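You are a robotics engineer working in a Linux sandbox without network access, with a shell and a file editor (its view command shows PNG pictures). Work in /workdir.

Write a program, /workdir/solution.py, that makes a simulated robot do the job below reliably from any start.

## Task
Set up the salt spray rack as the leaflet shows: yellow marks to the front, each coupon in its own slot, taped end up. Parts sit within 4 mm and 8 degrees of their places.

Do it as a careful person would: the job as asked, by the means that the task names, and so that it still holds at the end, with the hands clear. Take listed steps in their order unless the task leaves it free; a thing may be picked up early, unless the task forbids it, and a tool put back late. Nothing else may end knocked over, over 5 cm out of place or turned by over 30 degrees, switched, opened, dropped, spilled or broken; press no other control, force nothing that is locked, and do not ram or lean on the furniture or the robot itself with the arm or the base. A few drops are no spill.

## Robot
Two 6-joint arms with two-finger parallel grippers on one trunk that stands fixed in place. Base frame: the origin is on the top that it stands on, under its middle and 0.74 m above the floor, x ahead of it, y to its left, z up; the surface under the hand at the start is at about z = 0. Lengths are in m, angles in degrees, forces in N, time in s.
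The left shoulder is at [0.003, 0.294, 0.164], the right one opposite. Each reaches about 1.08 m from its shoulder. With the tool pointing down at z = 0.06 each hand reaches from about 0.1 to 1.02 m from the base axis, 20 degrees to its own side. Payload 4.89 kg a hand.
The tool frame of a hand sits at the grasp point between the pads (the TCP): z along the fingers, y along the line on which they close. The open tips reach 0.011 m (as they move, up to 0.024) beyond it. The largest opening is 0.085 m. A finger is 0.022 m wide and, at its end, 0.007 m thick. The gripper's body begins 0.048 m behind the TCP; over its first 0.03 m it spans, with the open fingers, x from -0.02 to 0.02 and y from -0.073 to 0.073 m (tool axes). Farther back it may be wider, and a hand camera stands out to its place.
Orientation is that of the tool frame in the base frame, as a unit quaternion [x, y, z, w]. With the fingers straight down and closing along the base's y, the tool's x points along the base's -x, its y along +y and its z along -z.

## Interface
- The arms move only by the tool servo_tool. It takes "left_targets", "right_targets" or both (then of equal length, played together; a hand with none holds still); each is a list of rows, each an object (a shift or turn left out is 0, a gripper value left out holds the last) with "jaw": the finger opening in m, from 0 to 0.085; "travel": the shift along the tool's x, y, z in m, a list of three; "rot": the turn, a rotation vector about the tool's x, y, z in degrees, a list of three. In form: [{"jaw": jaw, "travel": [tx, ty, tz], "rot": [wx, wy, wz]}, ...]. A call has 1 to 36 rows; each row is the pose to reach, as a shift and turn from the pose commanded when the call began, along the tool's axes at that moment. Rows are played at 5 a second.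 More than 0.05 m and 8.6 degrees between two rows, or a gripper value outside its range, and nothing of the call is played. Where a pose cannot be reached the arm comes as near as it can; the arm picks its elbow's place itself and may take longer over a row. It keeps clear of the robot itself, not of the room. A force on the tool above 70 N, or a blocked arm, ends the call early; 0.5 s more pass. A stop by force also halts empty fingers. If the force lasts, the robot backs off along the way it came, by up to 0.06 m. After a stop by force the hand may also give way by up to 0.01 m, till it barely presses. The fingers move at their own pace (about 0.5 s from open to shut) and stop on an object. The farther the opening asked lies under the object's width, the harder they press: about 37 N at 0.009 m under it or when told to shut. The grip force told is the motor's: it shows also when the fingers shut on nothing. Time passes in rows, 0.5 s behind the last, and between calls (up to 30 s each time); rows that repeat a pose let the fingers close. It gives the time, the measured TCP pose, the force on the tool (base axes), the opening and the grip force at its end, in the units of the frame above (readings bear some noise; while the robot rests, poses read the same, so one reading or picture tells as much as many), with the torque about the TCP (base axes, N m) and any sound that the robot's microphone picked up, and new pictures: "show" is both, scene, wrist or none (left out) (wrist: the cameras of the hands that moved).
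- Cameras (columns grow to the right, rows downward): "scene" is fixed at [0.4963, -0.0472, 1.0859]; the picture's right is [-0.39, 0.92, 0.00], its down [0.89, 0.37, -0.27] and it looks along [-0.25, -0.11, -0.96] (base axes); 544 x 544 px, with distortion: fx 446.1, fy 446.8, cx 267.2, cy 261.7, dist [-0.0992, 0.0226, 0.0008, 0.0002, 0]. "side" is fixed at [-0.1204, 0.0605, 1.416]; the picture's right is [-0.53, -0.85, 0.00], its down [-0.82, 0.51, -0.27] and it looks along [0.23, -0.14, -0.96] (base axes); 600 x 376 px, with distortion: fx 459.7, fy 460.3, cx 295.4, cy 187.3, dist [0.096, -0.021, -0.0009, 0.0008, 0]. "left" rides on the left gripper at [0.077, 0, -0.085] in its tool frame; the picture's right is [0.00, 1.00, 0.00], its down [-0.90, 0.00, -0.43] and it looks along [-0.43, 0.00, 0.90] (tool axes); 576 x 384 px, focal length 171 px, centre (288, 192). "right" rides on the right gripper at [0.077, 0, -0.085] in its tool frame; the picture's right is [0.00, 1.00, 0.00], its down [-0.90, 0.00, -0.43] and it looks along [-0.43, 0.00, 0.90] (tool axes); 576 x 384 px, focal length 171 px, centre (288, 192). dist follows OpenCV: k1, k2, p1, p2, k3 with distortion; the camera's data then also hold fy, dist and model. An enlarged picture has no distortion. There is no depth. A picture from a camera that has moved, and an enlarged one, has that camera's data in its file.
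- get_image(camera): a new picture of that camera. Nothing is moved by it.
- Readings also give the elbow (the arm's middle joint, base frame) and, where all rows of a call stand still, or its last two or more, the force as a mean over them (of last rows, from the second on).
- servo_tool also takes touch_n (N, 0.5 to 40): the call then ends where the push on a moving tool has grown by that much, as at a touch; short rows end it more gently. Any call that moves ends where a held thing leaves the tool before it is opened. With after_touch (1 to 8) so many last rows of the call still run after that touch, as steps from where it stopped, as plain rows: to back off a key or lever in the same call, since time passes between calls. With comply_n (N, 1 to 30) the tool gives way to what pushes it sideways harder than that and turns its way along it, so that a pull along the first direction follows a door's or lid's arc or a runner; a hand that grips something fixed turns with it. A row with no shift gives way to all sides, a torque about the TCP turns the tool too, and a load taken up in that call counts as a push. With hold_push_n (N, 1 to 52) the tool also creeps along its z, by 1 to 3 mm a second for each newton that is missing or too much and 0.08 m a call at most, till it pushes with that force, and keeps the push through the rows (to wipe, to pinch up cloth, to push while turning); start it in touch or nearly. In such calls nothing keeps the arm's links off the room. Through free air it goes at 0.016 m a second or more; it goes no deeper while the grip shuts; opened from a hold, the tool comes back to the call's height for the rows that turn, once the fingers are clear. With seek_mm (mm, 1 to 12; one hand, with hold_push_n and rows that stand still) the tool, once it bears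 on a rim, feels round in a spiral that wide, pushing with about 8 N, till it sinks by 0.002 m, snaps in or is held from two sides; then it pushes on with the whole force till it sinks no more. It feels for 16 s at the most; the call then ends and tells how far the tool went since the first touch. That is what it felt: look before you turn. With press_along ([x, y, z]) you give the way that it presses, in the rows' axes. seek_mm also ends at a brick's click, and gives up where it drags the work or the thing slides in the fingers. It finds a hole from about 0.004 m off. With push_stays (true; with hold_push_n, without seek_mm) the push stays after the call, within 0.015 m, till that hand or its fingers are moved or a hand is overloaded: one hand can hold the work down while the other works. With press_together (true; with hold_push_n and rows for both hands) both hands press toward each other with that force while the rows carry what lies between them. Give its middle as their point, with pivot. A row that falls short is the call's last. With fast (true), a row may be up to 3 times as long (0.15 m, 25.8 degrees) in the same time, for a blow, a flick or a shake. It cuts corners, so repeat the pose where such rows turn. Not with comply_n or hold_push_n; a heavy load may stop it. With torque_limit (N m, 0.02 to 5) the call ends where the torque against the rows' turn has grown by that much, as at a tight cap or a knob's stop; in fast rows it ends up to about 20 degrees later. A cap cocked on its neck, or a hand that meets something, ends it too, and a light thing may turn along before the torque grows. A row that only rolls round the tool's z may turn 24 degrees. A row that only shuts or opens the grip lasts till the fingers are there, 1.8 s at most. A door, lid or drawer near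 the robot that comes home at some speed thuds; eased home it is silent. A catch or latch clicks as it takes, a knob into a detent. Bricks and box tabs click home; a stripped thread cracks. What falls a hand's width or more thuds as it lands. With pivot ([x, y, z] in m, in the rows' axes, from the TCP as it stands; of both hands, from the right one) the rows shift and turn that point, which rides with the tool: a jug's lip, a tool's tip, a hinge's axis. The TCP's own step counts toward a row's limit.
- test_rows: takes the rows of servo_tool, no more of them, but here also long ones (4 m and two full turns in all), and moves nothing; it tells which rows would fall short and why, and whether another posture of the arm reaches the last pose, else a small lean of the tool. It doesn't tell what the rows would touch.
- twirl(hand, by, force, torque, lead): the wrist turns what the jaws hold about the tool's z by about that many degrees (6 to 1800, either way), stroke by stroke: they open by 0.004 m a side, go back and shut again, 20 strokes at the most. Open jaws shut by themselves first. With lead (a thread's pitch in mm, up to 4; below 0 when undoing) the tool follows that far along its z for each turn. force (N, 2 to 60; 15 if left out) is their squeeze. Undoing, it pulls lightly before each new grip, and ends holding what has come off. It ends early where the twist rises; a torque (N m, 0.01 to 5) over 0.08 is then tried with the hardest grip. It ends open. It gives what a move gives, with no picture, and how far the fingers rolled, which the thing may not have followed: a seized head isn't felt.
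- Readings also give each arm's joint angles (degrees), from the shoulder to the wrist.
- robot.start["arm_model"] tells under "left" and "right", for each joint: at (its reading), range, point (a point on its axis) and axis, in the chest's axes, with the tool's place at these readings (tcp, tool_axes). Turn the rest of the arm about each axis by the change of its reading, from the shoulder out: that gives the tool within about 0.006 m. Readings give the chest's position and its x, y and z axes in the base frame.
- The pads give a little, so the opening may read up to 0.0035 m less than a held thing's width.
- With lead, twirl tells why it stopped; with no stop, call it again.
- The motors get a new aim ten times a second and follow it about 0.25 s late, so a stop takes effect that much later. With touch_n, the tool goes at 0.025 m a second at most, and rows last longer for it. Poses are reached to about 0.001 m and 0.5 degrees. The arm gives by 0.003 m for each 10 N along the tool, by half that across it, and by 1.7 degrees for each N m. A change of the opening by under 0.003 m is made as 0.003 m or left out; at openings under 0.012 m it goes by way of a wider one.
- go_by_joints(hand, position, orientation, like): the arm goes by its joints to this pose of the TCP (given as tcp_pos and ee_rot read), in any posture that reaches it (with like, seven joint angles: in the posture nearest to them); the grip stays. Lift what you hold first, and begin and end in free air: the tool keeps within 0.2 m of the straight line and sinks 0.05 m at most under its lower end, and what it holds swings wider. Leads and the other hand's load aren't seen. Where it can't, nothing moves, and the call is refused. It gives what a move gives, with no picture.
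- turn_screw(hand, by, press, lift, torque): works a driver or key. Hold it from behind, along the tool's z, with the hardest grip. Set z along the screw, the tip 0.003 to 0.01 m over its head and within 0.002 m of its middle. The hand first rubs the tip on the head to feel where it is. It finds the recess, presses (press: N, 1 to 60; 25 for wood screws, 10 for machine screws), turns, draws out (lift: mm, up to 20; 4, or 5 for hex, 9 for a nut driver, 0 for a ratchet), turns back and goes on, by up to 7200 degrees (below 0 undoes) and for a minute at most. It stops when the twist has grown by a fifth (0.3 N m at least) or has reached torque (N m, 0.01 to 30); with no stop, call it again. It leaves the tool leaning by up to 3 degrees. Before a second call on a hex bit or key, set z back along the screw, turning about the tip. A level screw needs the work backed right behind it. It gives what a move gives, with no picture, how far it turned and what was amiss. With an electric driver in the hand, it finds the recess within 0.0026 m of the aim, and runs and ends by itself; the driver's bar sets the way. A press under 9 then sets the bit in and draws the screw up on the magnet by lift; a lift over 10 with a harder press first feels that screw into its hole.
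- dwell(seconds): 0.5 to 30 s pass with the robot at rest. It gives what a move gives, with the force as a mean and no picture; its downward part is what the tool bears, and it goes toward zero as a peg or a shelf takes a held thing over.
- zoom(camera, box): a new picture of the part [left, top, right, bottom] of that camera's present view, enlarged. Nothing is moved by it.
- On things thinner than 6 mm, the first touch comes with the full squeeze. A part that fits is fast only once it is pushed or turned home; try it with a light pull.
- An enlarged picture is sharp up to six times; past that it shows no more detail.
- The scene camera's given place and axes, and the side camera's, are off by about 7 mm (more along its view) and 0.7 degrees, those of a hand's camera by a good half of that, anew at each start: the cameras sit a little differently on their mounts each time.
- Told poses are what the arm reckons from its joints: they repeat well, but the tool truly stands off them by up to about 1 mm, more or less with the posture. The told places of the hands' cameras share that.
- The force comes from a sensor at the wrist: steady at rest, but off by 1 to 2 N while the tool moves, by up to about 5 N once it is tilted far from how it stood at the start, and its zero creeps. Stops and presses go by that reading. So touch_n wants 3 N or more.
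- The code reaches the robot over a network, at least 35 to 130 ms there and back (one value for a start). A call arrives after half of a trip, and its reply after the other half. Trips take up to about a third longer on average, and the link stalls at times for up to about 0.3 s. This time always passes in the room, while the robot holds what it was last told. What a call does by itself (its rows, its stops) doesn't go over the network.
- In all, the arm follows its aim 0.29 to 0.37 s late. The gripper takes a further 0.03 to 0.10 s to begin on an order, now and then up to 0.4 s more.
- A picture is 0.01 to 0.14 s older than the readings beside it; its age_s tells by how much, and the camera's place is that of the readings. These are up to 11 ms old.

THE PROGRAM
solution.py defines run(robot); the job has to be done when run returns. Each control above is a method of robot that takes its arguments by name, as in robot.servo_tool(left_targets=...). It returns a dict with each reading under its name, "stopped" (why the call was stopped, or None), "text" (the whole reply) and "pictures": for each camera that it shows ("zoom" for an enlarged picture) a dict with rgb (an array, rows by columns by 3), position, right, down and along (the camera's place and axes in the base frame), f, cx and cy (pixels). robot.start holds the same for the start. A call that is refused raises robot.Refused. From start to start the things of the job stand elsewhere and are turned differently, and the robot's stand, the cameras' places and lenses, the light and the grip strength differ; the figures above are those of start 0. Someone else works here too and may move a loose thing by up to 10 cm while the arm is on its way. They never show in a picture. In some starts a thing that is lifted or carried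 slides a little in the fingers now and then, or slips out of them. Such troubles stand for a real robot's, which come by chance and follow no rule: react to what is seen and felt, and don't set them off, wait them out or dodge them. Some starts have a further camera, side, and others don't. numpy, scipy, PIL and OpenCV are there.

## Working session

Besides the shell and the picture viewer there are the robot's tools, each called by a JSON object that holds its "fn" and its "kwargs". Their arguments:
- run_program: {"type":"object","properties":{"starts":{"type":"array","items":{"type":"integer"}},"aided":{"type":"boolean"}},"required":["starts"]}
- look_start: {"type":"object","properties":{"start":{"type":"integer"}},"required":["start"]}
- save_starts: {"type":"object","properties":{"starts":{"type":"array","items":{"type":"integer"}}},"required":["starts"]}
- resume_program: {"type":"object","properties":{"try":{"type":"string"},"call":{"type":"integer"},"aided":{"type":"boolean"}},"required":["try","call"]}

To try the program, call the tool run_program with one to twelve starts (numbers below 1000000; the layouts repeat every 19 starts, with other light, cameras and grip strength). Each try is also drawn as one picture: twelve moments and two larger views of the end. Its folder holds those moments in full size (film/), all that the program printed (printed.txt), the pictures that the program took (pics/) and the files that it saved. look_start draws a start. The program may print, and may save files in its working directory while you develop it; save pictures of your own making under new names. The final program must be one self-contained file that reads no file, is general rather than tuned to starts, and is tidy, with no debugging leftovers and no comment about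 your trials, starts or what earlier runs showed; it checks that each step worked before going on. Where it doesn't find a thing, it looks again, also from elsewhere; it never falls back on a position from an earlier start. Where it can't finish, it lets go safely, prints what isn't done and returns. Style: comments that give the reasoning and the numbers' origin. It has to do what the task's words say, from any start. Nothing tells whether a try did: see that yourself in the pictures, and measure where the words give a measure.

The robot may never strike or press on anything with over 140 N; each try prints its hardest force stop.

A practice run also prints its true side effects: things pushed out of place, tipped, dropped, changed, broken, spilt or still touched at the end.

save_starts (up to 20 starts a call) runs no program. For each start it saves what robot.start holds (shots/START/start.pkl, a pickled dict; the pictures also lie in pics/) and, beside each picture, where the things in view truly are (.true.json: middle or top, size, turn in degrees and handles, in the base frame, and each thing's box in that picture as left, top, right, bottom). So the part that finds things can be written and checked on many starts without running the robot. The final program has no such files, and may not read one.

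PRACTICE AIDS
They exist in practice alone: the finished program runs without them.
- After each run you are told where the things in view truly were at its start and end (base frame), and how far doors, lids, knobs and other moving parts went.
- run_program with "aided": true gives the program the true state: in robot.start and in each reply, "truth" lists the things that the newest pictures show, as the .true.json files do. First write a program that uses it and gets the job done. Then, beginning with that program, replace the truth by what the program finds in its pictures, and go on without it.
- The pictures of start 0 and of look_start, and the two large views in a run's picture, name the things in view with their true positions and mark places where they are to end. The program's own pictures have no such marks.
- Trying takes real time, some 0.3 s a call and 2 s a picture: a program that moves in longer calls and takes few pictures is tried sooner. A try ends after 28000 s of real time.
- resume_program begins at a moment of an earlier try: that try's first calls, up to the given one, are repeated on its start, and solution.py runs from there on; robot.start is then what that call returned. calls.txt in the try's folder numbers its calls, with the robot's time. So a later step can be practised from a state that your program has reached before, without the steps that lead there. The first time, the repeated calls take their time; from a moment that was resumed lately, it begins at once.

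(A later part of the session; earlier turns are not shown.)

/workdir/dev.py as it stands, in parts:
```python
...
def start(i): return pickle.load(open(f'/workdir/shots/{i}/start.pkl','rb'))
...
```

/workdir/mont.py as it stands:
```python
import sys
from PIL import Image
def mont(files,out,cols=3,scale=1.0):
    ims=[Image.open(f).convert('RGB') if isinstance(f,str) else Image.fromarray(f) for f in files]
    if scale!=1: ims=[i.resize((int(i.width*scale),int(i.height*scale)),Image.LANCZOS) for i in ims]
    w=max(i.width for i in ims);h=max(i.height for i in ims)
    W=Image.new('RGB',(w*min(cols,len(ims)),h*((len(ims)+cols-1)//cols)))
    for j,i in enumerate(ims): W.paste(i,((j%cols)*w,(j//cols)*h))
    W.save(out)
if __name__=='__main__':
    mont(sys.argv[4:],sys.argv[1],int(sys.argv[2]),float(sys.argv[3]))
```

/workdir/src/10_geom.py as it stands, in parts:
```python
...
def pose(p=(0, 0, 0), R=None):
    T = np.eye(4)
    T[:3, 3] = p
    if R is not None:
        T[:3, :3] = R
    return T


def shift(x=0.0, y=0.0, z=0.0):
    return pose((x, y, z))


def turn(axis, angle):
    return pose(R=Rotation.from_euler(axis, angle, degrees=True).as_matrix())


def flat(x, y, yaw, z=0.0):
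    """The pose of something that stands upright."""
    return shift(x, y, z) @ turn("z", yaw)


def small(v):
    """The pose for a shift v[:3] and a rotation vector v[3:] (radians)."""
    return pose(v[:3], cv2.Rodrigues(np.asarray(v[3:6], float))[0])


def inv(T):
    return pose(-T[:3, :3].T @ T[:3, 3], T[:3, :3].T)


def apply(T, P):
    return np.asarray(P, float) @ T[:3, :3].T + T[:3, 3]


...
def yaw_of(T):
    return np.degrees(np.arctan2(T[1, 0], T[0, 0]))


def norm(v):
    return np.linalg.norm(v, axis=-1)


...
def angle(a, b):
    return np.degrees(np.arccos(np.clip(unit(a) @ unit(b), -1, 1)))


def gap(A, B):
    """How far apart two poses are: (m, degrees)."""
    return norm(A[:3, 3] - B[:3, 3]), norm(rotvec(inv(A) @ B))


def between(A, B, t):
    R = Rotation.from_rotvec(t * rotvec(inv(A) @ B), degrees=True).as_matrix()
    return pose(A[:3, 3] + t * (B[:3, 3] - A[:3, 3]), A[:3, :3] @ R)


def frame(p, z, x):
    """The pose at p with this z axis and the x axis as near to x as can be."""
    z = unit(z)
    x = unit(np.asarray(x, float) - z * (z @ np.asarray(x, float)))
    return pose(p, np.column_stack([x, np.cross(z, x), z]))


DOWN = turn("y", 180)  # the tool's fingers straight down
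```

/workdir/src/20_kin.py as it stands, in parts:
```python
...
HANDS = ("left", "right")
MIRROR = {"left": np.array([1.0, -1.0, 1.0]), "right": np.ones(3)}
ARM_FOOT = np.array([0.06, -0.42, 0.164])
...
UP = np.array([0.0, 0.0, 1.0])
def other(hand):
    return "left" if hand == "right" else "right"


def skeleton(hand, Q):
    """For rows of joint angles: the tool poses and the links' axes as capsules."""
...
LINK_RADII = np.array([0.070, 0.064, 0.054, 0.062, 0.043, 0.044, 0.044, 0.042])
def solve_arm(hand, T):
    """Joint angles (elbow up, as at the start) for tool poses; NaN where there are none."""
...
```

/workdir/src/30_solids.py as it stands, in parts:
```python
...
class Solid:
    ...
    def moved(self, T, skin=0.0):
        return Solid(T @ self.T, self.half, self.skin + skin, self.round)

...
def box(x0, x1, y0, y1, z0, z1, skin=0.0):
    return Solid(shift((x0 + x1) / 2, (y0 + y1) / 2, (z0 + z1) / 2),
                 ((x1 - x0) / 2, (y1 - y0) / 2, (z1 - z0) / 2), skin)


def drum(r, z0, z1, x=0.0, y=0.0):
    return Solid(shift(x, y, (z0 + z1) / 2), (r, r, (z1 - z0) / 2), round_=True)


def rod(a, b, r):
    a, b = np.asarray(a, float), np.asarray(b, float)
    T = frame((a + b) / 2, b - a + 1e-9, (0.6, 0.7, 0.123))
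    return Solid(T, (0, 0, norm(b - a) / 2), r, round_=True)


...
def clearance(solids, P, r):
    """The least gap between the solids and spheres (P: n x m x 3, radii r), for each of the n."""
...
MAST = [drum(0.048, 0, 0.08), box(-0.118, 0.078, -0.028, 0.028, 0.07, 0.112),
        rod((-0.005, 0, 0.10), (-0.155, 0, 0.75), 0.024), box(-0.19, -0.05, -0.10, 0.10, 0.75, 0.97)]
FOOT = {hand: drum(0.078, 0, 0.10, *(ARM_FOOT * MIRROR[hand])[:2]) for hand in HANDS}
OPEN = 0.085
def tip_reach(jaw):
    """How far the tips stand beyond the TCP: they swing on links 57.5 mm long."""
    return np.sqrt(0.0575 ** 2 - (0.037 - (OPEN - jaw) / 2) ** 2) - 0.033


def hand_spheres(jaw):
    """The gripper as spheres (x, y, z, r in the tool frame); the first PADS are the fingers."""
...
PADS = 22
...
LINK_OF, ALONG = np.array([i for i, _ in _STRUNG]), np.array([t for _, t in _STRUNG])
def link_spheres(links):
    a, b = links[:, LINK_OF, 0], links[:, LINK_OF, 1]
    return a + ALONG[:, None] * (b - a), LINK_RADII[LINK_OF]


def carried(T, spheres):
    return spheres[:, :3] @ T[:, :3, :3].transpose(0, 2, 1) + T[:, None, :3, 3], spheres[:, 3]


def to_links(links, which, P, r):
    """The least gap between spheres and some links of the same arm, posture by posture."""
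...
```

```bash
cd /workdir && cat > src/40_parts.py <<'E'


# ------------------------------------------------------------------ the things
# Sizes were measured in close pictures. Each thing's frame has its origin in the
# middle of its foot and z up; the front of base and comb (yellow mark) is -y.
class Grasp:
    """The tool's pose in a part's frame, for pads that reach `depth` past `centre`.

    The jaws close along the part's y turned by `yaw`; `pitch` leans the hand
    about that line, and above 0 brings its camera over the part."""

    def __init__(self, centre, width, yaw, pitch, depth, cost=0.0):
        self.T = (shift(*centre) @ turn("z", yaw) @ turn("y", pitch) @ DOWN
                  @ shift(z=depth - tip_reach(width)))
        self.width, self.cost = width, cost + abs(pitch) / 30


class Kind:
    def __init__(self, name, solids, spheres=(), grasps=(), alike=(0,)):
        self.name, self.solids, self.grasps = name, solids, grasps
        self.spheres = np.array(spheres)               # its shape while it is carried
        self.alike = [turn("z", a) for a in alike]     # turns that leave it the same


class Thing:
    def __init__(self, kind, T=None, name=None):
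        self.kind, self.T, self.name = kind, T, name or kind.name

    def solids(self):
        return [s.moved(self.T) for s in self.kind.solids]


POCKET_X, SOCKET_X, PLATE_Z = 0.044, 0.125, 0.018
BASE = Kind("base", [box(-0.155, 0.155, -0.065, 0.065, 0, PLATE_Z),
                     box(-0.078, 0.078, -0.055, 0.055, 0, 0.025),
                     drum(0.0215, 0, 0.034, SOCKET_X), drum(0.0215, 0, 0.034, -SOCKET_X)])
STAND = Kind("stand", [box(-0.115, 0.115, -0.05, 0.05, 0, 0.02)])
REST = Kind("rest", [box(-0.065, 0.065, -0.022, 0.022, 0, 0.034)])
# The leaflet leans back on its foot plate; it gets 10 mm more, being found less exactly.
SHEET = shift(0, -0.0965, 0.003) @ turn("x", -30)
LEAFLET = Kind("leaflet", [box(-0.21, 0.21, 0, 0.05, 0, 0.3, 0.01).moved(SHEET),
                           box(-0.21, 0.21, -0.097, 0.097, 0, 0.006, 0.01),
                           box(-0.21, 0.21, 0.02, 0.097, 0, 0.2, 0.01)])


def comb_grasp(along, yaw, pitch):
    """Across the comb; the pads' lowest corner stays 3.5 mm over the pocket's rim."""
    p = np.radians(pitch)
    return Grasp((0, along, 0.0105 + 0.009 * np.cos(p) + 0.011 * abs(np.sin(p))), 0.058,
                 yaw, pitch, 0.009, abs(along) / 0.015)


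COMB = Kind("comb", [box(-0.029, 0.029, -0.05, 0.05, 0, 0.026)],
            [(x, y, 0.013, 0.015) for x in (-0.017, 0.017) for y in (-0.038, -0.013, 0.013, 0.038)],
            [comb_grasp(along, yaw, pitch) for along in (0, -0.015, 0.015, -0.03, 0.03)
             for yaw in (90, -90) for pitch in range(-30, 46, 15)])
# A coupon is held by its edges, under the tape: its test faces stay clean.
COUPON = Kind("coupon", [box(-0.025, 0.025, -0.002, 0.002, 0, 0.075)],
              [(x, 0, z, 0.006) for x in (-0.02, 0, 0.02) for z in (0.005, 0.02, 0.035, 0.05, 0.07)],
              [Grasp((0, 0, 0.062), 0.05, 90, pitch, 0.013) for pitch in range(-40, 71, 10)], (0, 180))
COLLECTOR = Kind("collector", [drum(0.016, 0, 0.075)],
                 [(0, 0, z, 0.018) for z in (0.014, 0.03, 0.046, 0.062)],
                 [Grasp((0, 0, 0.061), 0.032, 0, pitch, 0.012) for pitch in range(-30, 61, 15)],
                 range(0, 360, 15))
FUNNEL = Kind("funnel", [drum(0.028, 0.055, 0.072), drum(0.02, 0.04, 0.055), drum(0.01, 0, 0.04)],
              [(0, 0, 0.005, 0.006), (0, 0, 0.022, 0.01), (0, 0, 0.058, 0.031)],
              [Grasp((0, 0, 0.066), 0.056, 0, pitch, 0.012) for pitch in range(-30, 61, 15)],
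              range(0, 360, 15))
E
cat > src/50_arms.py <<'E'


# ------------------------------------------------------------------ moving the arms
class Trouble(Exception):
    """A step did not go as planned; the caller looks again and tries anew."""


class Arms:
    """The robot's latest readings, and poses turned into rows of servo_tool."""

    def __init__(self, robot):
        self.robot, self.state = robot, dict(robot.start)

    def call(self, name, **arguments):
        reply = getattr(self.robot, name)(**arguments)
        self.state.update(reply)
        return reply

    def tool(self, hand):
        R = Rotation.from_quat(self.state[hand + "_ee_rot"]).as_matrix()
        return pose(self.state[hand + "_tcp_pos"], R)

    def joints(self, hand):
        return np.delete(np.array(self.state[hand + "_joint angles"], float), 2)

    def jaw(self, hand):
        return float(np.clip(self.state[hand + "_gripper_width"], 0, OPEN))

    def force(self, hand):
        return np.array(self.state[hand + "_contact_force"], float)

    def follow(self, hand, poses, step=0.045, rest=0, **options):
        """Plays a path of closely spaced poses; returns why it was stopped, or None.

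        Rows are picked from it as far apart as `step` (m) and the turn that goes
        with it (8 degrees for 45 mm) allow; `rest` rows let the arm come to rest."""
        poses = np.asarray(poses)
        while len(poses):
            D = inv(self.tool(hand)) @ poses
            moves = np.hstack([D[:, :3, 3], Rotation.from_matrix(D[:, :3, :3]).as_rotvec(degrees=True)])
            picked, last = [], np.zeros(6)
            for i, move in enumerate(moves):
                ahead = moves[min(i + 1, len(moves) - 1)] - last
                if i == len(moves) - 1 or max(norm(ahead[:3]), norm(ahead[3:]) * 0.045 / 8) > step:
                    picked.append(i)
                    last = move
                    if len(picked) == 36 - rest or norm(move[3:]) > 150:
                        break
            poses = poses[picked[-1] + 1:]
            picked += picked[-1:] * (0 if len(poses) else rest)
            rows = [{"travel": moves[i, :3].tolist(), "rot": moves[i, 3:].tolist()} for i in picked]
            stopped = self.call("servo_tool", **{hand + "_targets": rows}, **options)["stopped"]
            if stopped:
                return stopped
        return None

    def line(self, hand, T, step=0.03, **options):
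        now = self.tool(hand)
        far, turned = gap(now, T)
        n = int(4 * max(far, turned * 0.045 / 8) / step) + 1
        return self.follow(hand, [between(now, T, (i + 1) / n) for i in range(n)], step, **options)

    def settle(self, hand, T):
        """Goes straight to T and takes out what the move left over."""
        for _ in range(3):
            stopped = self.line(hand, T, 0.02, rest=2)
            far, turned = gap(self.tool(hand), T)
            if stopped or (far < 0.0004 and turned < 0.2):
                break
        return stopped

    def set_jaw(self, hand, jaw):
        self.call("servo_tool", **{hand + "_targets": [{"jaw": float(np.clip(jaw, 0, OPEN))}] * 2})
E
cat > src/55_plan.py <<'E'


# ------------------------------------------------------------------ planning
# Gaps that the robot's own guard keeps, over and above the model of its body
# (probed with test_rows): to the same arm, to the other arm and to the mast.
GUARD_SELF, GUARD_OTHER, GUARD_MAST = 0.025, 0.033, 0.008
# Hands travel above this height, which clears whatever stands loose on the table
# (79 mm at most), so that it does not matter if something has been moved there.
LOOSE = box(-1, 2, -2, 2, -1, 0.082)
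# How far the farthest part of the arm moves for a degree of each joint, in m.
SWEEP = np.radians([0.8, 0.8, 0.6, 0.3, 0.27, 0.12])


def stretch(a, b, step=0.012):
    return np.linspace(a, b, int(norm((b - a) * SWEEP) / step) + 2)


class Space:
    """Where one arm may be, with a given jaw opening and load.

    `walls` are the far, left and right one; `load` are spheres in the tool frame;
    `neighbour` is the posture of the other arm, or None if that is still to be chosen."""

    def __init__(self, hand, jaw, solids, walls, neighbour=None, load=None):
        self.hand, self.solids, self.walls, self.load = hand, solids, walls, load
        self.spheres = hand_spheres(jaw)
        idle = other(hand)
        foot = ARM_FOOT * MIRROR[idle]
        body = [FOOT[idle], drum(0.07, 0.06, 0.23, *foot[:2])]
        if neighbour is not None:
            T, links = skeleton(idle, neighbour)
            body += [rod(a, b, r) for (a, b), r in zip(links[0], LINK_RADII)]
            body += [box(-0.02, 0.02, -0.08, 0.08, -0.1, 0.024).moved(T[0]),
                     box(-0.06, 0.105, -0.035, 0.035, -0.15, -0.074).moved(T[0])]
        self.body = ([s.moved(np.eye(4), GUARD_OTHER) for s in body]
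                     + [s.moved(np.eye(4), GUARD_MAST) for s in MAST])

    def gaps(self, Q):
        """For each posture, the room left to things and to the robot's own body."""
        T, links = skeleton(self.hand, Q)
        H, hand_r = carried(T, self.spheres)
        L, link_r = link_spheres(links)
        P, r = np.concatenate([H, L], 1), np.concatenate([hand_r, link_r])
        wrist = LINK_OF >= 5
        body = np.min([clearance(self.body, P, r),
                       to_links(links, (0, 1, 2, 4), H, hand_r) - GUARD_SELF,
                       to_links(links, (0, 1, 2), L[:, wrist], link_r[wrist]) - GUARD_SELF], 0)
        # The model is the rougher the farther from the pads.
        r = r + np.repeat([0, 0.002, 0.008], [PADS, len(hand_r) - PADS, len(link_r)])
        if self.load is not None:
            C, load_r = carried(T, self.load)
            body = np.min([body, clearance(self.body, C, load_r) + GUARD_MAST,
                           to_links(links, (0, 1, 2, 4), C, load_r) - 0.01], 0)
            P, r = np.concatenate([P, C], 1), np.concatenate([r, load_r])
        far, left, right = self.walls
        booth = np.min([P[..., 2], far - P[..., 0], left - P[..., 1], P[..., 1] - right], 0) - r
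        return np.stack([np.minimum(clearance(self.solids, P, r), booth.min(1)), body], 1)

    def room(self, paths):
        """The least room along each of some short paths of tool poses (n x m x 4 x 4)."""
        paths = np.asarray(paths)
        Q = solve_arm(self.hand, paths).reshape(len(paths), -1, 6)
        with np.errstate(invalid="ignore"):
            ok = np.all(np.abs(np.diff(Q, axis=1, prepend=Q[:, :1])) < 60, (1, 2))
        least = np.full(len(paths), -1.0)
        if ok.any():
            least[ok] = (self.gaps(Q[ok].reshape(-1, 6)) + [0, 0.002]).reshape(ok.sum(), -1).min(1)
        return least

    def route(self, start, goal):
        """Postures that lead from start to goal, or None."""
        ends = np.array([start, goal])
        at_ends = self.gaps(ends) - 0.001

        def free(a, b):
            # 20 mm of room, less only close to an end that has less itself.
            Q = stretch(a, b)
            away = norm((Q[:, None] - ends) * SWEEP)[..., None]
            need = np.minimum((at_ends + 0.05 * away).min(1), [0.02, 0.004])
            return np.all(self.gaps(Q) >= need)

        for height in (0, 0.08, 0.16, 0.28):
            raised = solve_arm(self.hand, shift(z=height) @ skeleton(self.hand, ends)[0])
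            path = [start, *np.where(np.isnan(raised), ends, raised), goal]
            if all(free(a, b) for a, b in zip(path, path[1:])):
                break
        else:
            path = self.search(start, goal, free)
        if path is None:
            return None
        short = [0]
        while short[-1] < len(path) - 1:
            i = short[-1]
            short.append(next(j for j in range(len(path) - 1, i, -1) if j == i + 1 or free(path[i], path[j])))
        return [path[i] for i in short]

    def search(self, start, goal, free):
        """Grows a tree of free moves from each end until the two meet (RRT-Connect)."""
        rng = np.random.default_rng(0)
        trees = [[[start]], [[goal]]]

        def nearest(tree, q):
            return tree[np.argmin(norm((np.array([branch[-1] for branch in tree]) - q) * SWEEP))]

        for i in range(1500):
            q = rng.uniform([-130, -50, 30, -40, 60, -165], [140, 60, 150, 40, 120, 165])
            q[3] += q[1] + q[2]  # the tool points roughly down
            grown, met = trees[i % 2], trees[1 - i % 2]
            branch = nearest(grown, q)
            q = branch[-1] + (q - branch[-1]) * min(1, rng.uniform(0.05, 0.4) / norm((q - branch[-1]) * SWEEP))
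            if free(branch[-1], q):
                grown.append(branch + [q])
                if free(q, nearest(met, q)[-1]):
                    path = grown[-1] + nearest(met, q)[::-1]
                    return path[::-1] if i % 2 else path
        return None


def parking_postures():
    """Postures with the hand high up, in which an arm can wait."""
    return np.array([(q1, q2, q3, q2 + q3, 90, 0) for q1 in range(-120, 151, 15)
                     for q2, q3 in ((0, 50), (-20, 70), (-40, 90), (-20, 95), (15, 40))], float)
E
cat > aid1.py <<'E'


CAM = pose((0.077, 0, -0.085), np.array([[0, 1, 0], [-0.9026, 0, -0.4305], [-0.4305, 0, 0.9026]]).T)
KINDS={'stand':STAND,'coupon':COUPON,'comb':COMB,'collector':COLLECTOR,'rest':REST,'funnel':FUNNEL,'base':BASE,'leaflet':LEAFLET}
def viewpose(X,dist,az,el,roll=0,off=8):
    a,e=np.radians(az),np.radians(el)
    d=np.array([np.cos(a)*np.cos(e),np.sin(a)*np.cos(e),-np.sin(e)]);right=np.array([-np.sin(a),np.cos(a),0])
    C=frame(np.array(X)-dist*d,d,right)@turn('z',roll)@turn('x',-off)
    return C@inv(CAM)
def crowding(room): return np.where(room>0.0012,3*np.maximum(0,1-room/0.004)+np.maximum(0,1-room/0.012),np.inf)
class Job:
    def __init__(s,robot):
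        s.arms=Arms(robot);s.things=[];s.log=[];s.walls=(.69,.55,-.535);s.held={h:None for h in HANDS}
    def say(s,*a): print(f"{s.arms.state['time_s']:.1f}",*a,flush=True)
    def truth(s,r):
        for t in r.get('truth',[]):
            k=[k for k in KINDS if k in t['name']][0];name=t['name'].split()[0] if k=='coupon' else k
            c=np.array(t['centre']);T=flat(*c[:2],t['yaw'],t['foot_top_z'][0])
            same=[o for o in s.things if o.name==name];n=2 if k in('comb','collector','funnel') else 1
            near=min(same,key=lambda o:norm(o.c[:2]-c[:2])) if same else None
            if near is None or (len(same)<n and norm(near.c-c)>.02): near=Thing(KINDS[k],T,name);near.c=c;near.done=False;s.things.append(near)
            hold=[h for h in HANDS if s.held[h] and s.held[h][0].name==name]
            if hold and n==2:
                oth=[o for o in same if o is not s.held[hold[0]][0]][0];near=oth if norm(oth.c-c)<.005 else s.held[hold[0]][0]
            if norm(near.c-c)>.003 and not(hold and near is s.held[hold[0]][0]): s.say('MOVED',name,near.c,c,t['yaw'],t['tilt'])
            near.c=c;near.t=t
            if not near.done: near.T=T
    def shoot(s,h,X,k,tag):
        if X is None: b=k
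        else:
            d=apply(inv(s.arms.tool(h)@CAM),X);u,v=288+170.7*d[0]/d[2],192+170.7*d[1]/d[2]
            w,hh=288/k,192/k;u=np.clip(u,w,576-w);v=np.clip(v,hh,384-hh);b=[int(u-w),int(v-hh),int(u+w),int(v+hh)]
        r=s.arms.robot.zoom(camera=h,box=b);p=dict(r['pictures']['zoom']);p['jpg']=cv2.imencode('.png',p.pop('rgb'))[1]
        s.log.append(dict(hand=h,T=s.arms.tool(h),w=s.arms.jaw(h),q={a:s.arms.joints(a) for a in HANDS},pic=p,tag=tag,truth=r.get('truth'),time=s.arms.state['time_s']));s.truth(r)
    def space(s,h,jaw=None,skip=(),extra=(),neighbour=True,load=None):
        held=[v[0] for v in s.held.values() if v]
        sol=[x for o in s.things if o not in skip and o not in held for x in o.solids()]+list(extra)
        return Space(h,s.arms.jaw(h) if jaw is None else jaw,sol,s.walls,s.arms.joints(other(h)) if neighbour else None,load)
    def travel(s,h,q):
        load=None
        if s.held[h]:
            o,H=s.held[h];load=np.column_stack([apply(H,o.kind.spheres[:,:3]),o.kind.spheres[:,3]])
        path=s.space(h,extra=[LOOSE],load=load).route(s.arms.joints(h),q)
        if path is None: raise Trouble('no route')
        Ts=skeleton(h,np.vstack([stretch(a,b,.004)[1:] for a,b in zip(path,path[1:])]))[0]
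        st=s.arms.follow(h,Ts,rest=2)
        g=gap(s.arms.tool(h),Ts[-1])
        if st or g[0]>.005: s.say('travel',st,g,len(path),s.arms.state['text']);raise Trouble('travel')
    def clear_way(s,h,poses):
        Q=solve_arm(h,np.array(poses));Q=Q[~np.isnan(Q[:,0])];Q=np.vstack([stretch(a,b,.1) for a,b in zip(Q,Q[1:])]+[Q])
        idle=other(h);now=s.arms.joints(idle)
        def room(q): return Space(h,OPEN,[],s.walls,q).gaps(Q)[:,1]
        best=room(None);want=np.minimum(best,.03)
        lack=lambda q:np.max(want-room(q))
        if lack(now)<.005: return
        P=parking_postures();P[:,5]=now[5]
        P=P[(s.space(idle).gaps(P)>[.02,.005]).all(1)]
        P=P[np.argsort(norm((P-now)*SWEEP))]
        q=min(P,key=lambda q:max(lack(q),.002));s.say('park',idle,q,lack(q))
        s.travel(idle,q)
    def backoff(s,T):
        return min(.15,max(.05,(.11-apply(T,[0,0,.02])[2])/max(-T[2,2],.1)))
    def ends(s,h,o,T,g,place,rise):
        Ts=[T@a@g.T for a in o.kind.alike]
        out=[[A@shift(z=-k*s.backoff(A)) for k in(1,.5,.2,.08,0)] for A in Ts]
        up=[[pose(k*rise)@A for k in(0,.15,.4,1)] for A in Ts]
        r=s.space(h,g.width+(.009 if place else .014),skip=[o],neighbour=False,extra=[x.moved(T) for x in o.kind.solids]).room(out)
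        ok=r>0
        if ok.any(): r[ok]=np.minimum(r[ok],s.space(h,g.width,skip=[o],neighbour=False).room(np.array(up)[ok]))
        return Ts,crowding(r)
    def plan(s,o,G):
        best=(np.inf,)
        for g in sorted(o.kind.grasps,key=lambda g:g.cost):
            if g.cost>=best[0]: break
            for h in HANDS:
                A,a=s.ends(h,o,o.T,g,False,UP*(.105-o.T[2,3]))
                if not np.isfinite(a.min()): continue
                B,b=s.ends(h,o,G,g,True,G[:3,2]*max(.03,.11-G[2,3]))
                if not np.isfinite(b.min()): continue
                qa,qb=solve_arm(h,np.array(A)),solve_arm(h,np.array(B))
                c=g.cost+a[:,None]+b[None]+np.nan_to_num(.5*norm((qa[:,None]-qb[None])*SWEEP)+.2*norm((qa-s.arms.joints(h))*SWEEP)[:,None])
                i,j=np.unravel_index(c.argmin(),c.shape)
                if c[i,j]<best[0]: best=(c[i,j],h,g,A[i],B[j],o,G)
        return best
    def inhand(s,h,tag):
        o,H=s.held[h];mid=[0,0,o.t['size'][2]/2 if 0 else {'comb':.013,'coupon':.0375,'collector':.0375,'funnel':.036}[o.kind.name]]
        X=apply(s.arms.tool(h)@H,mid);s.shoot(h,X,2.2,tag+':'+o.name)
        d=apply(inv(s.arms.tool(h)),o.c)-apply(H,mid)
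        s.say('  ',tag,'in hand',(d*1e3).round(1),'tilt',o.t['tilt'],round(angle((s.arms.tool(h)@H)[:3,2],UP)),'yaw',o.t['yaw'],round(yaw_of(s.arms.tool(h)@H)),'jaw',s.arms.jaw(h),s.arms.state[h+'_grasp_force'],s.arms.force(h))
        if norm(d)>.03: raise Trouble('lost')
        if norm(d)>.002: s.held[h]=(o,pose(d)@H);s.say('SLID')
    def transfer(s,c,h,g,A,B,o,G):
        a=s.arms;s.say('transfer',o.name,h,round(c,2),'tool z',A[:3,2].round(2),B[:3,2].round(2))
        hover=A@shift(z=-s.backoff(A));rise=G[:3,2]*max(.03,.11-G[2,3])
        s.clear_way(h,[hover,A,pose(UP*.1)@A,pose(rise)@B,B,B@shift(z=-s.backoff(B))])
        a.set_jaw(h,min(OPEN,g.width+.014));T0=o.T.copy()
        s.travel(h,solve_arm(h,hover)[0]);s.shoot(h,None,[0,0,576,384],'wide:'+o.name);s.shoot(h,o.c,3,'hover:'+o.name)
        if gap(T0,o.T)[0]>.003: return
        st=a.line(h,A@shift(z=-.03));a.settle(h,A@shift(z=-.03));st=st or a.line(h,A,.005,touch_n=8);
        if st: s.say('descent',a.state['text']);a.line(h,hover);raise Trouble('descent')
        a.settle(h,A);a.set_jaw(h,g.width-.012);s.say('  grip',a.jaw(h),a.state[h+'_grasp_force'],a.force(h))
        s.held[h]=(o,inv(g.T));s.inhand(h,'grip')
        try:
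            st=a.line(h,pose(UP*.02)@A,.01) or a.line(h,pose(UP*(.105-T0[2,3]))@A,rest=2)
            if st: s.say('lift',a.state['text']);raise Trouble('lift')
            s.inhand(h,'lift')
            s.travel(h,solve_arm(h,pose(rise)@B)[0]);s.inhand(h,'over')
            Gs=B@inv(g.T);depth={'comb':.007,'coupon':.021,'collector':.016,'funnel':.027}[o.kind.name]
            at=lambda d:Gs@shift(z=d)@inv(s.held[h][1])
            if a.settle(h,at(depth+.015)): s.say('pre',a.state['text']);raise Trouble('pre')
            s.inhand(h,'pre');a.settle(h,at(depth+.004));f0=a.force(h)
            st=a.line(h,at(-.002),.002,touch_n=8)
            s.say('  insert',st,(apply(inv(at(0)),a.tool(h)[:3,3])*1e3).round(1),a.force(h)-f0)
            if st and 'touch' not in st: print(a.state['text'])
            s.inhand(h,'in')
        except Trouble as e:
            s.say('DROPPED?',e);a.call('dwell',seconds=2);s.truth(a.robot.get_image(camera='scene'));s.shoot(h,None,[0,0,576,384],'drop:'+o.name);s.held[h]=None
            s.say('DROP',o.t,'tool',a.tool(h)[:3,3]);o.done=True;o.T=flat(*o.c[:2],o.t['yaw']);a.set_jaw(h,OPEN);a.line(h,shift(z=.05)@a.tool(h))
            n=0
            for az in (0,90,-90,180,45,-45):
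                q=solve_arm(h,viewpose(o.c,.27,az,72))
                if n<3 and not np.isnan(q).any() and (s.space(h).gaps(q)>[.02,.003]).all():
                    s.travel(h,q[0]);s.shoot(h,o.c,2.5,'fallen:'+o.name);n+=1
            return
        a.set_jaw(h,g.width+.009);s.held[h]=None;o.T=Gs;o.done=True
        T=a.tool(h);a.line(h,T@shift(z=-s.backoff(T)),rest=2);s.shoot(h,o.c,2.5,'placed:'+o.name)
        B0=[x for x in s.things if x.name=='base'][0];s.say('  placed',(apply(inv(B0.T),o.c)*1e3).round(1),o.t['tilt'],o.t['yaw']-B0.t['yaw'])
    def run(s):
        a=s.arms;s.truth(a.robot.start)
        for h in HANDS: a.line(h,shift(z=.38-a.tool(h)[2,3])@a.tool(h))
        for h,y in (('left',.3),('left',.05),('right',-.05),('right',-.35)):
            for az,x,z in((0,.33,.42),(180,.25,.42)):
                T=shift(x,y,z)@turn('z',az*(1 if h=='left' else 1)*.5*(1 if h=='left' else -1))@DOWN;q=solve_arm(h,T)
                if np.isnan(q).any() or s.space(h,neighbour=False).gaps(q).min()<.005: s.say('skip view',h,y,az);continue
                try: s.clear_way(h,[T]);s.travel(h,q[0])
                except Trouble as e: s.say(e);continue
                if az==0:
                    s.shoot(h,None,[0,0,320,213],'survey');s.shoot(h,None,[256,0,576,213],'survey')
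                s.shoot(h,None,[0,0,576,384],'surveywide')
            r=[o for o in s.things if o.name=='rest']
            if r: x=r[0].c;s.walls=(x[0]+.33,x[1]+.945,x[1]-.375)
        s.say([o.name for o in s.things])
        base=[o for o in s.things if o.name=='base'][0]
        slot=lambda x,k:shift(x*POCKET_X,.03*k-.0036,.024)@turn('x',-20)
        steps=[[('comb',shift(x*POCKET_X,0,.018)) for x in(-1,1)],[('red',slot(-1,1)),('purple',slot(1,1))],[('black',slot(-1,0)),('nickel',slot(1,0))],[('brass',slot(-1,-1)),('green',slot(1,-1))],
               [('collector',shift(x*SOCKET_X,0,.018)) for x in(-1,1)],[('funnel',shift(x*SOCKET_X,0,.066)) for x in(-1,1)]]
        for step in steps:
            for _ in range(5):
                if not step: break
                P=[(s.plan(o,base.T@G),i) for i,(n,G) in enumerate(step) for o in s.things if o.name==n and not o.done]
                if not P: break
                p,i=min(P,key=lambda p:p[0][0])
                if len(p)==1: s.say('NO PLAN',[n for n,_ in step]);break
                try: s.transfer(*p)
                except Trouble as e: s.say('TROUBLE',e);s.held={h:None for h in HANDS}
                if p[5].done: step.pop(i)
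def run(robot):
    import pickle,traceback
    np.set_printoptions(precision=4,suppress=True)
    j=Job(robot)
    try: j.run()
    except Exception: traceback.print_exc()
    pickle.dump(j.log,open('log.pkl','wb'))
E
cat src/10_geom.py src/20_kin.py src/30_solids.py src/40_parts.py src/50_arms.py src/55_plan.py aid1.py > solution.py
cat > fake.py <<'E'
# a kinematic stand-in for the robot, to check plans without the simulator
from dev import *
import sys,time
exec(open('solution.py').read())
class Fake:
    class Refused(Exception): pass
    def __init__(s,i):
        s.start=start(i);s.start['truth']=truth(i);s.st={k:v for k,v in s.start.items() if k not in('pictures','truth')};s.n=0
    def servo_tool(s,**k):
        s.n+=1
        for h in HANDS:
            if h+'_targets' in k:
                rows=k[h+'_targets'];assert len(rows)<=36
                T0=pose(s.st[h+'_tcp_pos'],Rotation.from_quat(s.st[h+'_ee_rot']).as_matrix());last=np.eye(4)
                for r in rows:
                    D=small([*r.get('travel',(0,0,0)),*np.radians(r.get('rot',(0,0,0)))]);g=gap(last,D);assert g[0]<=.05 and g[1]<=8.6,g;last=D
                    if 'jaw' in r: s.st[h+'_gripper_width']=r['jaw']
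                T=T0@last;s.st[h+'_tcp_pos']=T[:3,3];s.st[h+'_ee_rot']=Rotation.from_matrix(T[:3,:3]).as_quat();q=solve_arm(h,T)[0];assert not np.isnan(q).any()
                s.st[h+'_joint angles']=np.insert(q,2,0);s.st['time_s']+=.5+len(rows)*.2
        return dict(s.st)
    def zoom(s,**k): return dict(pictures=dict(zoom=dict(rgb=np.zeros((4,4,3),'u1'))))
Job.inhand=lambda *a:None
for i in map(int,sys.argv[1:]):
    t=time.time();f=Fake(i);j=Job(f);L=[]
    j.say=lambda *a:L.append(a)
    j.run();print(i,round(time.time()-t),f.n,round(f.st['time_s']),' '.join(f'{a[1][:4]}:{a[2][0]}{a[3]}' if a[0]=='transfer' else str(a) if a[0] in('NO PLAN','TROUBLE','skip view') else 'P' if a[0]=='park' else '' for a in L if a[0] in ('transfer','NO PLAN','TROUBLE','park','skip view')),flush=True)
E
timeout 550 python3 fake.py 12 0 5 9 17 2
```

```text
12 79 13 14 comb:r1.8 ('TROUBLE', Trouble('no route')) comb:r1.8 ('TROUBLE', Trouble('no route')) comb:r1.8 ('TROUBLE', Trouble('no route')) comb:r1.8 ('TROUBLE', Trouble('no route')) comb:r1.8 ('TROUBLE', Trouble('no route')) red:l1.43 ('TROUBLE', Trouble('no route')) red:l1.43 ('TROUBLE', Trouble('no route')) red:l1.43 ('TROUBLE', Trouble('no route')) red:l1.43 ('TROUBLE', Trouble('no route')) red:l1.43 ('TROUBLE', Trouble('no route')) blac:r1.75 P ('TROUBLE', Trouble('no route')) blac:r1.75 P ('TROUBLE', Trouble('no route')) blac:r1.75 P ('TROUBLE', Trouble('no route')) blac:r1.75 P ('TROUBLE', Trouble('no route')) blac:r1.75 P ('TROUBLE', Trouble('no route')) gree:r1.53 P ('TROUBLE', Trouble('no route')) gree:r1.53 P ('TROUBLE', Trouble('no route')) gree:r1.53 P ('TROUBLE', Trouble('no route')) gree:r1.53 P ('TROUBLE', Trouble('no route')) gree:r1.53 P ('TROUBLE', Trouble('no route')) coll:l1.88 P ('TROUBLE', Trouble('no route'))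 coll:l1.88 P ('TROUBLE', Trouble('no route')) coll:l1.88 P ('TROUBLE', Trouble('no route')) coll:l1.88 P ('TROUBLE', Trouble('no route')) coll:l1.88 P ('TROUBLE', Trouble('no route')) funn:r1.3 P ('TROUBLE', Trouble('no route')) funn:r1.3 P ('TROUBLE', Trouble('no route')) funn:r1.3 P ('TROUBLE', Trouble('no route')) funn:r1.3 P ('TROUBLE', Trouble('no route')) funn:r1.3 P ('TROUBLE', Trouble('no route'))
0 85 12 12 ('skip view', 'left', 0.05, 180) comb:r1.98 ('TROUBLE', Trouble('no route')) comb:r1.98 ('TROUBLE', Trouble('no route')) comb:r1.98 ('TROUBLE', Trouble('no route')) comb:r1.98 ('TROUBLE', Trouble('no route')) comb:r1.98 ('TROUBLE', Trouble('no route')) red:r1.5 P ('TROUBLE', Trouble('no route')) red:r1.5 P ('TROUBLE', Trouble('no route')) red:r1.5 P ('TROUBLE', Trouble('no route')) red:r1.5 P ('TROUBLE', Trouble('no route')) red:r1.5 P ('TROUBLE', Trouble('no route')) blac:r1.69 P ('TROUBLE', Trouble('no route')) blac:r1.69 P ('TROUBLE', Trouble('no route')) blac:r1.69 P ('TROUBLE', Trouble('no route')) blac:r1.69 P ('TROUBLE', Trouble('no route')) blac:r1.69 P ('TROUBLE', Trouble('no route')) gree:r1.6 ('TROUBLE', Trouble('no route')) gree:r1.6 ('TROUBLE', Trouble('no route')) gree:r1.6 ('TROUBLE', Trouble('no route')) gree:r1.6 ('TROUBLE', Trouble('no route')) gree:r1.6 ('TROUBLE', Trouble('no route')) coll:l1.48 P ('TROUBLE', Trouble('no route')) coll:l1.48 P ('TROUBLE', Trouble('no route')) coll:l1.48 P ('TROUBLE', Trouble('no route')) coll:l1.48 P ('TROUBLE', Trouble('no route')) coll:l1.48 P ('TROUBLE', Trouble('no route')) funn:l1.27 P ('TROUBLE', Trouble('no route')) funn:l1.27 P ('TROUBLE', Trouble('no route')) funn:l1.27 P ('TROUBLE', Trouble('no route')) funn:l1.27 P ('TROUBLE', Trouble('no route')) funn:l1.27 P ('TROUBLE', Trouble('no route'))
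5 80 18 19 comb:r2.2 ('TROUBLE', Trouble('no route')) comb:r2.2 ('TROUBLE', Trouble('no route')) comb:r2.2 ('TROUBLE', Trouble('no route')) comb:r2.2 ('TROUBLE', Trouble('no route')) comb:r2.2 ('TROUBLE', Trouble('no route')) red:r1.39 P ('TROUBLE', Trouble('no route')) red:r1.39 P ('TROUBLE', Trouble('no route')) red:r1.39 P ('TROUBLE', Trouble('no route')) red:r1.39 P ('TROUBLE', Trouble('no route')) red:r1.39 P ('TROUBLE', Trouble('no route')) blac:r1.73 P ('TROUBLE', Trouble('no route')) blac:r1.73 P ('TROUBLE', Trouble('no route')) blac:r1.73 P ('TROUBLE', Trouble('no route')) blac:r1.73 P ('TROUBLE', Trouble('no route')) blac:r1.73 P ('TROUBLE', Trouble('no route')) bras:r1.52 P ('TROUBLE', Trouble('no route')) bras:r1.52 P ('TROUBLE', Trouble('no route')) bras:r1.52 P ('TROUBLE', Trouble('no route')) bras:r1.52 P ('TROUBLE', Trouble('no route')) bras:r1.52 P ('TROUBLE', Trouble('no route')) coll:r1.75 ('TROUBLE', Trouble('no route')) coll:r1.75 ('TROUBLE', Trouble('no route')) coll:r1.75 ('TROUBLE', Trouble('no route')) coll:r1.75 ('TROUBLE', Trouble('no route')) coll:r1.75 ('TROUBLE', Trouble('no route')) funn:r1.27 ('TROUBLE', Trouble('no route')) funn:r1.27 ('TROUBLE', Trouble('no route')) funn:r1.27 ('TROUBLE', Trouble('no route')) funn:r1.27 ('TROUBLE', Trouble('no route')) funn:r1.27 ('TROUBLE', Trouble('no route'))
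9 84 17 16 comb:l1.86 ('TROUBLE', Trouble('no route')) comb:l1.86 ('TROUBLE', Trouble('no route')) comb:l1.86 ('TROUBLE', Trouble('no route')) comb:l1.86 ('TROUBLE', Trouble('no route')) comb:l1.86 ('TROUBLE', Trouble('no route')) red:r2.0 P ('TROUBLE', Trouble('no route')) red:r2.0 P ('TROUBLE', Trouble('no route')) red:r2.0 P ('TROUBLE', Trouble('no route')) red:r2.0 P ('TROUBLE', Trouble('no route')) red:r2.0 P ('TROUBLE', Trouble('no route')) nick:r1.85 P ('TROUBLE', Trouble('no route')) nick:r1.85 P ('TROUBLE', Trouble('no route')) nick:r1.85 P ('TROUBLE', Trouble('no route')) nick:r1.85 P ('TROUBLE', Trouble('no route')) nick:r1.85 P ('TROUBLE', Trouble('no route')) gree:r1.51 P ('TROUBLE', Trouble('no route')) gree:r1.51 P ('TROUBLE', Trouble('no route')) gree:r1.51 P ('TROUBLE', Trouble('no route')) gree:r1.51 P ('TROUBLE', Trouble('no route')) gree:r1.51 P ('TROUBLE', Trouble('no route')) coll:l1.34 ('TROUBLE', Trouble('no route')) coll:l1.34 ('TROUBLE', Trouble('no route')) coll:l1.34 ('TROUBLE', Trouble('no route')) coll:l1.34 ('TROUBLE', Trouble('no route')) coll:l1.34 ('TROUBLE', Trouble('no route')) funn:l1.46 ('TROUBLE', Trouble('no route')) funn:l1.46 ('TROUBLE', Trouble('no route')) funn:l1.46 ('TROUBLE', Trouble('no route')) funn:l1.46 ('TROUBLE', Trouble('no route')) funn:l1.46 ('TROUBLE', Trouble('no route'))
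17 79 18 18 P P ('skip view', 'right', -0.05, 180) comb:r2.32 P ('TROUBLE', Trouble('no route')) comb:r2.32 P ('TROUBLE', Trouble('no route')) comb:r2.32 P ('TROUBLE', Trouble('no route')) comb:r2.32 P ('TROUBLE', Trouble('no route')) comb:r2.32 P ('TROUBLE', Trouble('no route')) purp:l2.58 ('TROUBLE', Trouble('no route')) purp:l2.58 ('TROUBLE', Trouble('no route')) purp:l2.58 ('TROUBLE', Trouble('no route')) purp:l2.58 ('TROUBLE', Trouble('no route')) purp:l2.58 ('TROUBLE', Trouble('no route')) nick:l2.68 ('TROUBLE', Trouble('no route')) nick:l2.68 ('TROUBLE', Trouble('no route')) nick:l2.68 ('TROUBLE', Trouble('no route')) nick:l2.68 ('TROUBLE', Trouble('no route')) nick:l2.68 ('TROUBLE', Trouble('no route')) gree:l2.14 ('TROUBLE', Trouble('no route')) gree:l2.14 ('TROUBLE', Trouble('no route')) gree:l2.14 ('TROUBLE', Trouble('no route')) gree:l2.14 ('TROUBLE', Trouble('no route')) gree:l2.14 ('TROUBLE', Trouble('no route')) coll:r1.5 P ('TROUBLE', Trouble('no route')) coll:r1.5 P ('TROUBLE', Trouble('no route')) coll:r1.5 P ('TROUBLE', Trouble('no route')) coll:r1.5 P ('TROUBLE', Trouble('no route')) coll:r1.5 P ('TROUBLE', Trouble('no route')) funn:r1.37 P ('TROUBLE', Trouble('no route')) funn:r1.37 P ('TROUBLE', Trouble('no route')) funn:r1.37 P ('TROUBLE', Trouble('no route')) funn:r1.37 P ('TROUBLE', Trouble('no route')) funn:r1.37 P ('TROUBLE', Trouble('no route'))
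2 82 18 18 comb:r2.06 ('TROUBLE', Trouble('no route')) comb:r2.06 ('TROUBLE', Trouble('no route')) comb:r2.06 ('TROUBLE', Trouble('no route')) comb:r2.06 ('TROUBLE', Trouble('no route')) comb:r2.06 ('TROUBLE', Trouble('no route')) red:r1.51 P ('TROUBLE', Trouble('no route')) red:r1.51 ('TROUBLE', Trouble('no route')) red:r1.51 ('TROUBLE', Trouble('no route')) red:r1.51 ('TROUBLE', Trouble('no route')) red:r1.51 ('TROUBLE', Trouble('no route')) nick:r1.71 P ('TROUBLE', Trouble('no route')) nick:r1.71 P ('TROUBLE', Trouble('no route')) nick:r1.71 P ('TROUBLE', Trouble('no route')) nick:r1.71 P ('TROUBLE', Trouble('no route')) nick:r1.71 P ('TROUBLE', Trouble('no route')) bras:r1.52 P ('TROUBLE', Trouble('no route')) bras:r1.52 P ('TROUBLE', Trouble('no route')) bras:r1.52 P ('TROUBLE', Trouble('no route')) bras:r1.52 P ('TROUBLE', Trouble('no route')) bras:r1.52 P ('TROUBLE', Trouble('no route')) coll:r1.41 ('TROUBLE', Trouble('no route')) coll:r1.41 ('TROUBLE', Trouble('no route')) coll:r1.41 ('TROUBLE', Trouble('no route')) coll:r1.41 ('TROUBLE', Trouble('no route')) coll:r1.41 ('TROUBLE', Trouble('no route')) funn:l1.44 P ('TROUBLE', Trouble('no route')) funn:l1.44 P ('TROUBLE', Trouble('no route')) funn:l1.44 P ('TROUBLE', Trouble('no route')) funn:l1.44 P ('TROUBLE', Trouble('no route')) funn:l1.44 P ('TROUBLE', Trouble('no route'))
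```

```bash
cd /workdir && python3 - <<'E'
s=open('src/55_plan.py').read()
s=s.replace('''LOOSE = box(-1, 2, -2, 2, -1, 0.082)''','''LOOSE_TOP = 0.082''')
a=s.index('    def gaps(self, Q):');b=s.index('    def room(self')
s=s[:a]+'''    def to_things(self, P, r, floor=0.0):
        far, left, right = self.walls
        booth = np.min([P[..., 2] - floor, far - P[..., 0], left - P[..., 1], P[..., 1] - right], 0) - r
        return np.minimum(clearance(self.solids, P, r), booth.min(1))

    def gaps(self, Q, floor=0.0):
        """For each posture the room of hand and of arm to things, and of both to the robot."""
        T, links = skeleton(self.hand, Q)
        H, hand_r = carried(T, self.spheres)
        L, link_r = link_spheres(links)
        wrist = LINK_OF >= 5
        body = np.min([clearance(self.body, H, hand_r), clearance(self.body, L, link_r),
                       to_links(links, (0, 1, 2, 4), H, hand_r) - GUARD_SELF,
                       to_links(links, (0, 1, 2), L[:, wrist], link_r[wrist]) - GUARD_SELF], 0)
        # The model is the rougher the farther from the pads: 2 mm more for the hand, 6 for the arm.
        hand = self.to_things(H, hand_r + 0.002 * (np.arange(len(hand_r)) >= PADS), floor)
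        if self.load is not None:
            C, load_r = carried(T, self.load)
            hand = np.minimum(hand, self.to_things(C, load_r, floor))
            body = np.min([body, clearance(self.body, C, load_r) + GUARD_MAST,
                           to_links(links, (0, 1, 2, 4), C, load_r) - 0.01], 0)
        return np.stack([hand, self.to_things(L, link_r + 0.006), body], 1)

'''+s[b:]
s=s.replace("+ [0, 0.002])","+ [0, 0, 0.002])").replace("at_ends = self.gaps(ends) - 0.001","at_ends = self.gaps(ends, LOOSE_TOP) - 0.001").replace("[0.02, 0.004])","[0.02, 0.012, 0.004])").replace("self.gaps(Q) >= need","self.gaps(Q, LOOSE_TOP) >= need")
open('src/55_plan.py','w').write(s)
s=open('aid1.py').read()
s=s.replace("extra=[LOOSE],","").replace(".gaps(Q)[:,1]",".gaps(Q)[:,2]").replace(">[.02,.005]",">[.02,.012,.005]").replace(">[.02,.003]",">[.02,.012,.003]")
open('aid1.py','w').write(s)
E
cat src/10_geom.py src/20_kin.py src/30_solids.py src/40_parts.py src/50_arms.py src/55_plan.py aid1.py > solution.py
(timeout 550 python3 fake.py 0 1 2 3 4 5 6 7 8 9 > v/f1.txt 2>&1 &  timeout 550 python3 fake.py 10 11 12 13 14 15 16 17 18 > v/f2.txt 2>&1; wait); cat v/f1.txt v/f2.txt | cut -c1-700
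```

```text
0 7 197 330 ('skip view', 'left', 0.05, 180) P comb:r2.06 comb:r2.45 red:r1.44 P purp:r1.59 P blac:r1.63 P nick:r1.73 gree:r1.54 bras:r1.56 coll:l1.48 P coll:r1.87 P funn:l1.31 P funn:l2.39
1 7 201 358 P P ('skip view', 'right', -0.05, 180) comb:l2.0 comb:r2.19 P red:r1.78 P purp:l2.15 P nick:l2.07 blac:l2.13 gree:r1.82 P bras:l1.92 P coll:r1.45 P coll:l1.85 P funn:r1.41 funn:l2.07 P
2 6 182 310 P P comb:r2.07 comb:l4.12 P red:l1.4 purp:r1.55 P nick:r1.59 ('NO PLAN', ['black']) bras:r1.39 gree:r1.42 coll:r1.38 coll:r2.06 funn:l1.39 P funn:r1.82 P
3 7 201 339 P P comb:l1.92 comb:r2.29 P red:r1.35 P purp:r1.59 nick:l2.07 P blac:l2.28 gree:r1.57 P bras:r1.59 coll:r1.29 coll:r1.6 P funn:r1.21 funn:l1.47 P
4 8 204 346 P P ('skip view', 'right', -0.05, 180) comb:l1.95 P comb:r2.19 P red:r1.48 purp:l1.93 P nick:l1.76 P blac:l1.79 bras:l1.59 gree:r1.65 P coll:r1.22 coll:r1.38 P funn:r1.31 funn:l2.33 P
5 7 197 333 P P comb:r2.13 comb:l3.72 P red:r1.44 P purp:r1.63 blac:r1.78 nick:r1.82 gree:r1.54 bras:r1.56 coll:r1.74 coll:r2.72 funn:r1.22 funn:l1.32 P
6 10 204 371 P P comb:l1.95 P comb:l2.25 red:l1.59 purp:r1.85 P blac:r1.9 nick:l2.17 P gree:l1.67 bras:l1.81 coll:l1.4 P coll:r2.13 P funn:r1.53 funn:l2.09 P
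7 7 197 338 P comb:l1.9 comb:l1.89 P red:l1.53 purp:l1.65 blac:r1.65 P nick:r1.78 gree:r1.48 bras:r1.61 coll:l1.52 P coll:r2.07 P funn:l1.57 P funn:r2.28 P
8 60 153 255 P P ('skip view', 'right', -0.05, 180) comb:l1.98 comb:r2.11 P red:r1.28 purp:l2.4 P ('TROUBLE', Trouble('no route')) purp:l2.4 ('TROUBLE', Trouble('no route')) purp:l2.4 ('TROUBLE', Trouble('no route')) purp:l2.4 ('TROUBLE', Trouble('no route')) nick:l1.81 P ('TROUBLE', Trouble('no route')) nick:l1.81 ('TROUBLE', Trouble('no route')) nick:l1.81 ('TROUBLE', Trouble('no route')) nick:l1.81 ('TROUBLE', Trouble('no route')) nick:l1.81 ('TROUBLE', Trouble('no route')) gree:r1.38 bras:l2.08 P ('TROUBLE', Trouble('no route')) bras:l2.08 ('TROUBLE', Trouble('no route')) bras:l2.08 ('TROUBLE', Trouble('no route')) bras:l2.08 ('TROUBLE', Trouble('no route')) coll:r1.29 coll:r1.47 P funn:
9 8 183 310 P P comb:l1.9 comb:l2.31 P red:r2.01 P purp:r2.37 nick:r1.84 ('NO PLAN', ['black']) gree:r1.42 bras:r1.73 coll:r1.33 coll:l2.88 P funn:l1.43 funn:l1.79
10 7 200 327 P P comb:l1.88 P comb:l3.15 P red:l1.51 purp:l1.82 nick:l1.74 blac:l1.78 bras:l1.58 gree:r1.72 P coll:r1.4 coll:r1.73 funn:r1.31 funn:r1.47 P
11 6 198 331 P comb:l1.9 P comb:r2.56 P red:l1.42 P purp:r1.62 P blac:r1.67 nick:r1.82 gree:r1.52 bras:r1.62 coll:r1.32 coll:l2.32 P funn:l1.27 funn:r1.59
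12 7 201 347 P P comb:l1.87 comb:l1.95 P red:l1.45 purp:r1.77 P blac:r1.74 nick:l1.92 P gree:r1.54 P bras:r1.63 coll:l1.78 P coll:l2.06 P funn:l1.32 funn:r1.89 P
13 8 206 354 P P ('skip view', 'right', -0.05, 180) comb:l1.93 P comb:r1.89 P red:r1.59 purp:l2.1 P nick:l1.89 blac:l1.94 bras:l1.73 gree:r1.75 P coll:l1.44 P coll:l1.89 P funn:l1.32 funn:r1.62 P
14 6 120 213 P ('skip view', 'right', -0.05, 180) comb:r2.04 P ('NO PLAN', ['comb']) red:r2.3 P ('NO PLAN', ['purple']) ('NO PLAN', ['black', 'nickel']) gree:r1.33 ('NO PLAN', ['brass']) coll:r1.44 coll:r1.78 funn:l1.78 P funn:r2.53 P
15 7 203 358 P P comb:l1.9 comb:l2.19 P red:l1.53 purp:r1.8 P blac:r1.9 nick:l2.02 P gree:r1.62 P bras:r1.73 coll:r2.14 coll:r3.03 funn:l1.38 P funn:r1.65 P
16 5 183 312 P comb:l1.95 P comb:l2.01 red:r1.44 P purp:r1.5 P nick:r2.46 ('NO PLAN', ['black']) bras:r1.44 gree:r1.42 coll:r1.33 coll:r3.1 funn:r1.47 funn:r1.89
17 23 170 282 P P ('skip view', 'right', -0.05, 180) comb:r2.3 P comb:l5.82 P purp:l2.67 ('NO PLAN', ['red']) nick:l2.74 blac:l3.18 gree:r2.66 P bras:l3.3 P ('TROUBLE', Trouble('no route')) bras:l3.3 ('TROUBLE', Trouble('no route')) bras:l3.3 ('TROUBLE', Trouble('no route')) bras:l3.3 ('TROUBLE', Trouble('no route')) coll:r1.56 P coll:r2.03 funn:r1.32 funn:r1.37
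18 7 205 353 P P P comb:l1.89 P comb:l1.86 red:l1.56 purp:r1.81 P nick:l2.02 P blac:l2.34 gree:r1.64 P bras:l1.78 P coll:r1.6 P coll:l2.01 P funn:r1.38 funn:r1.58 P
```

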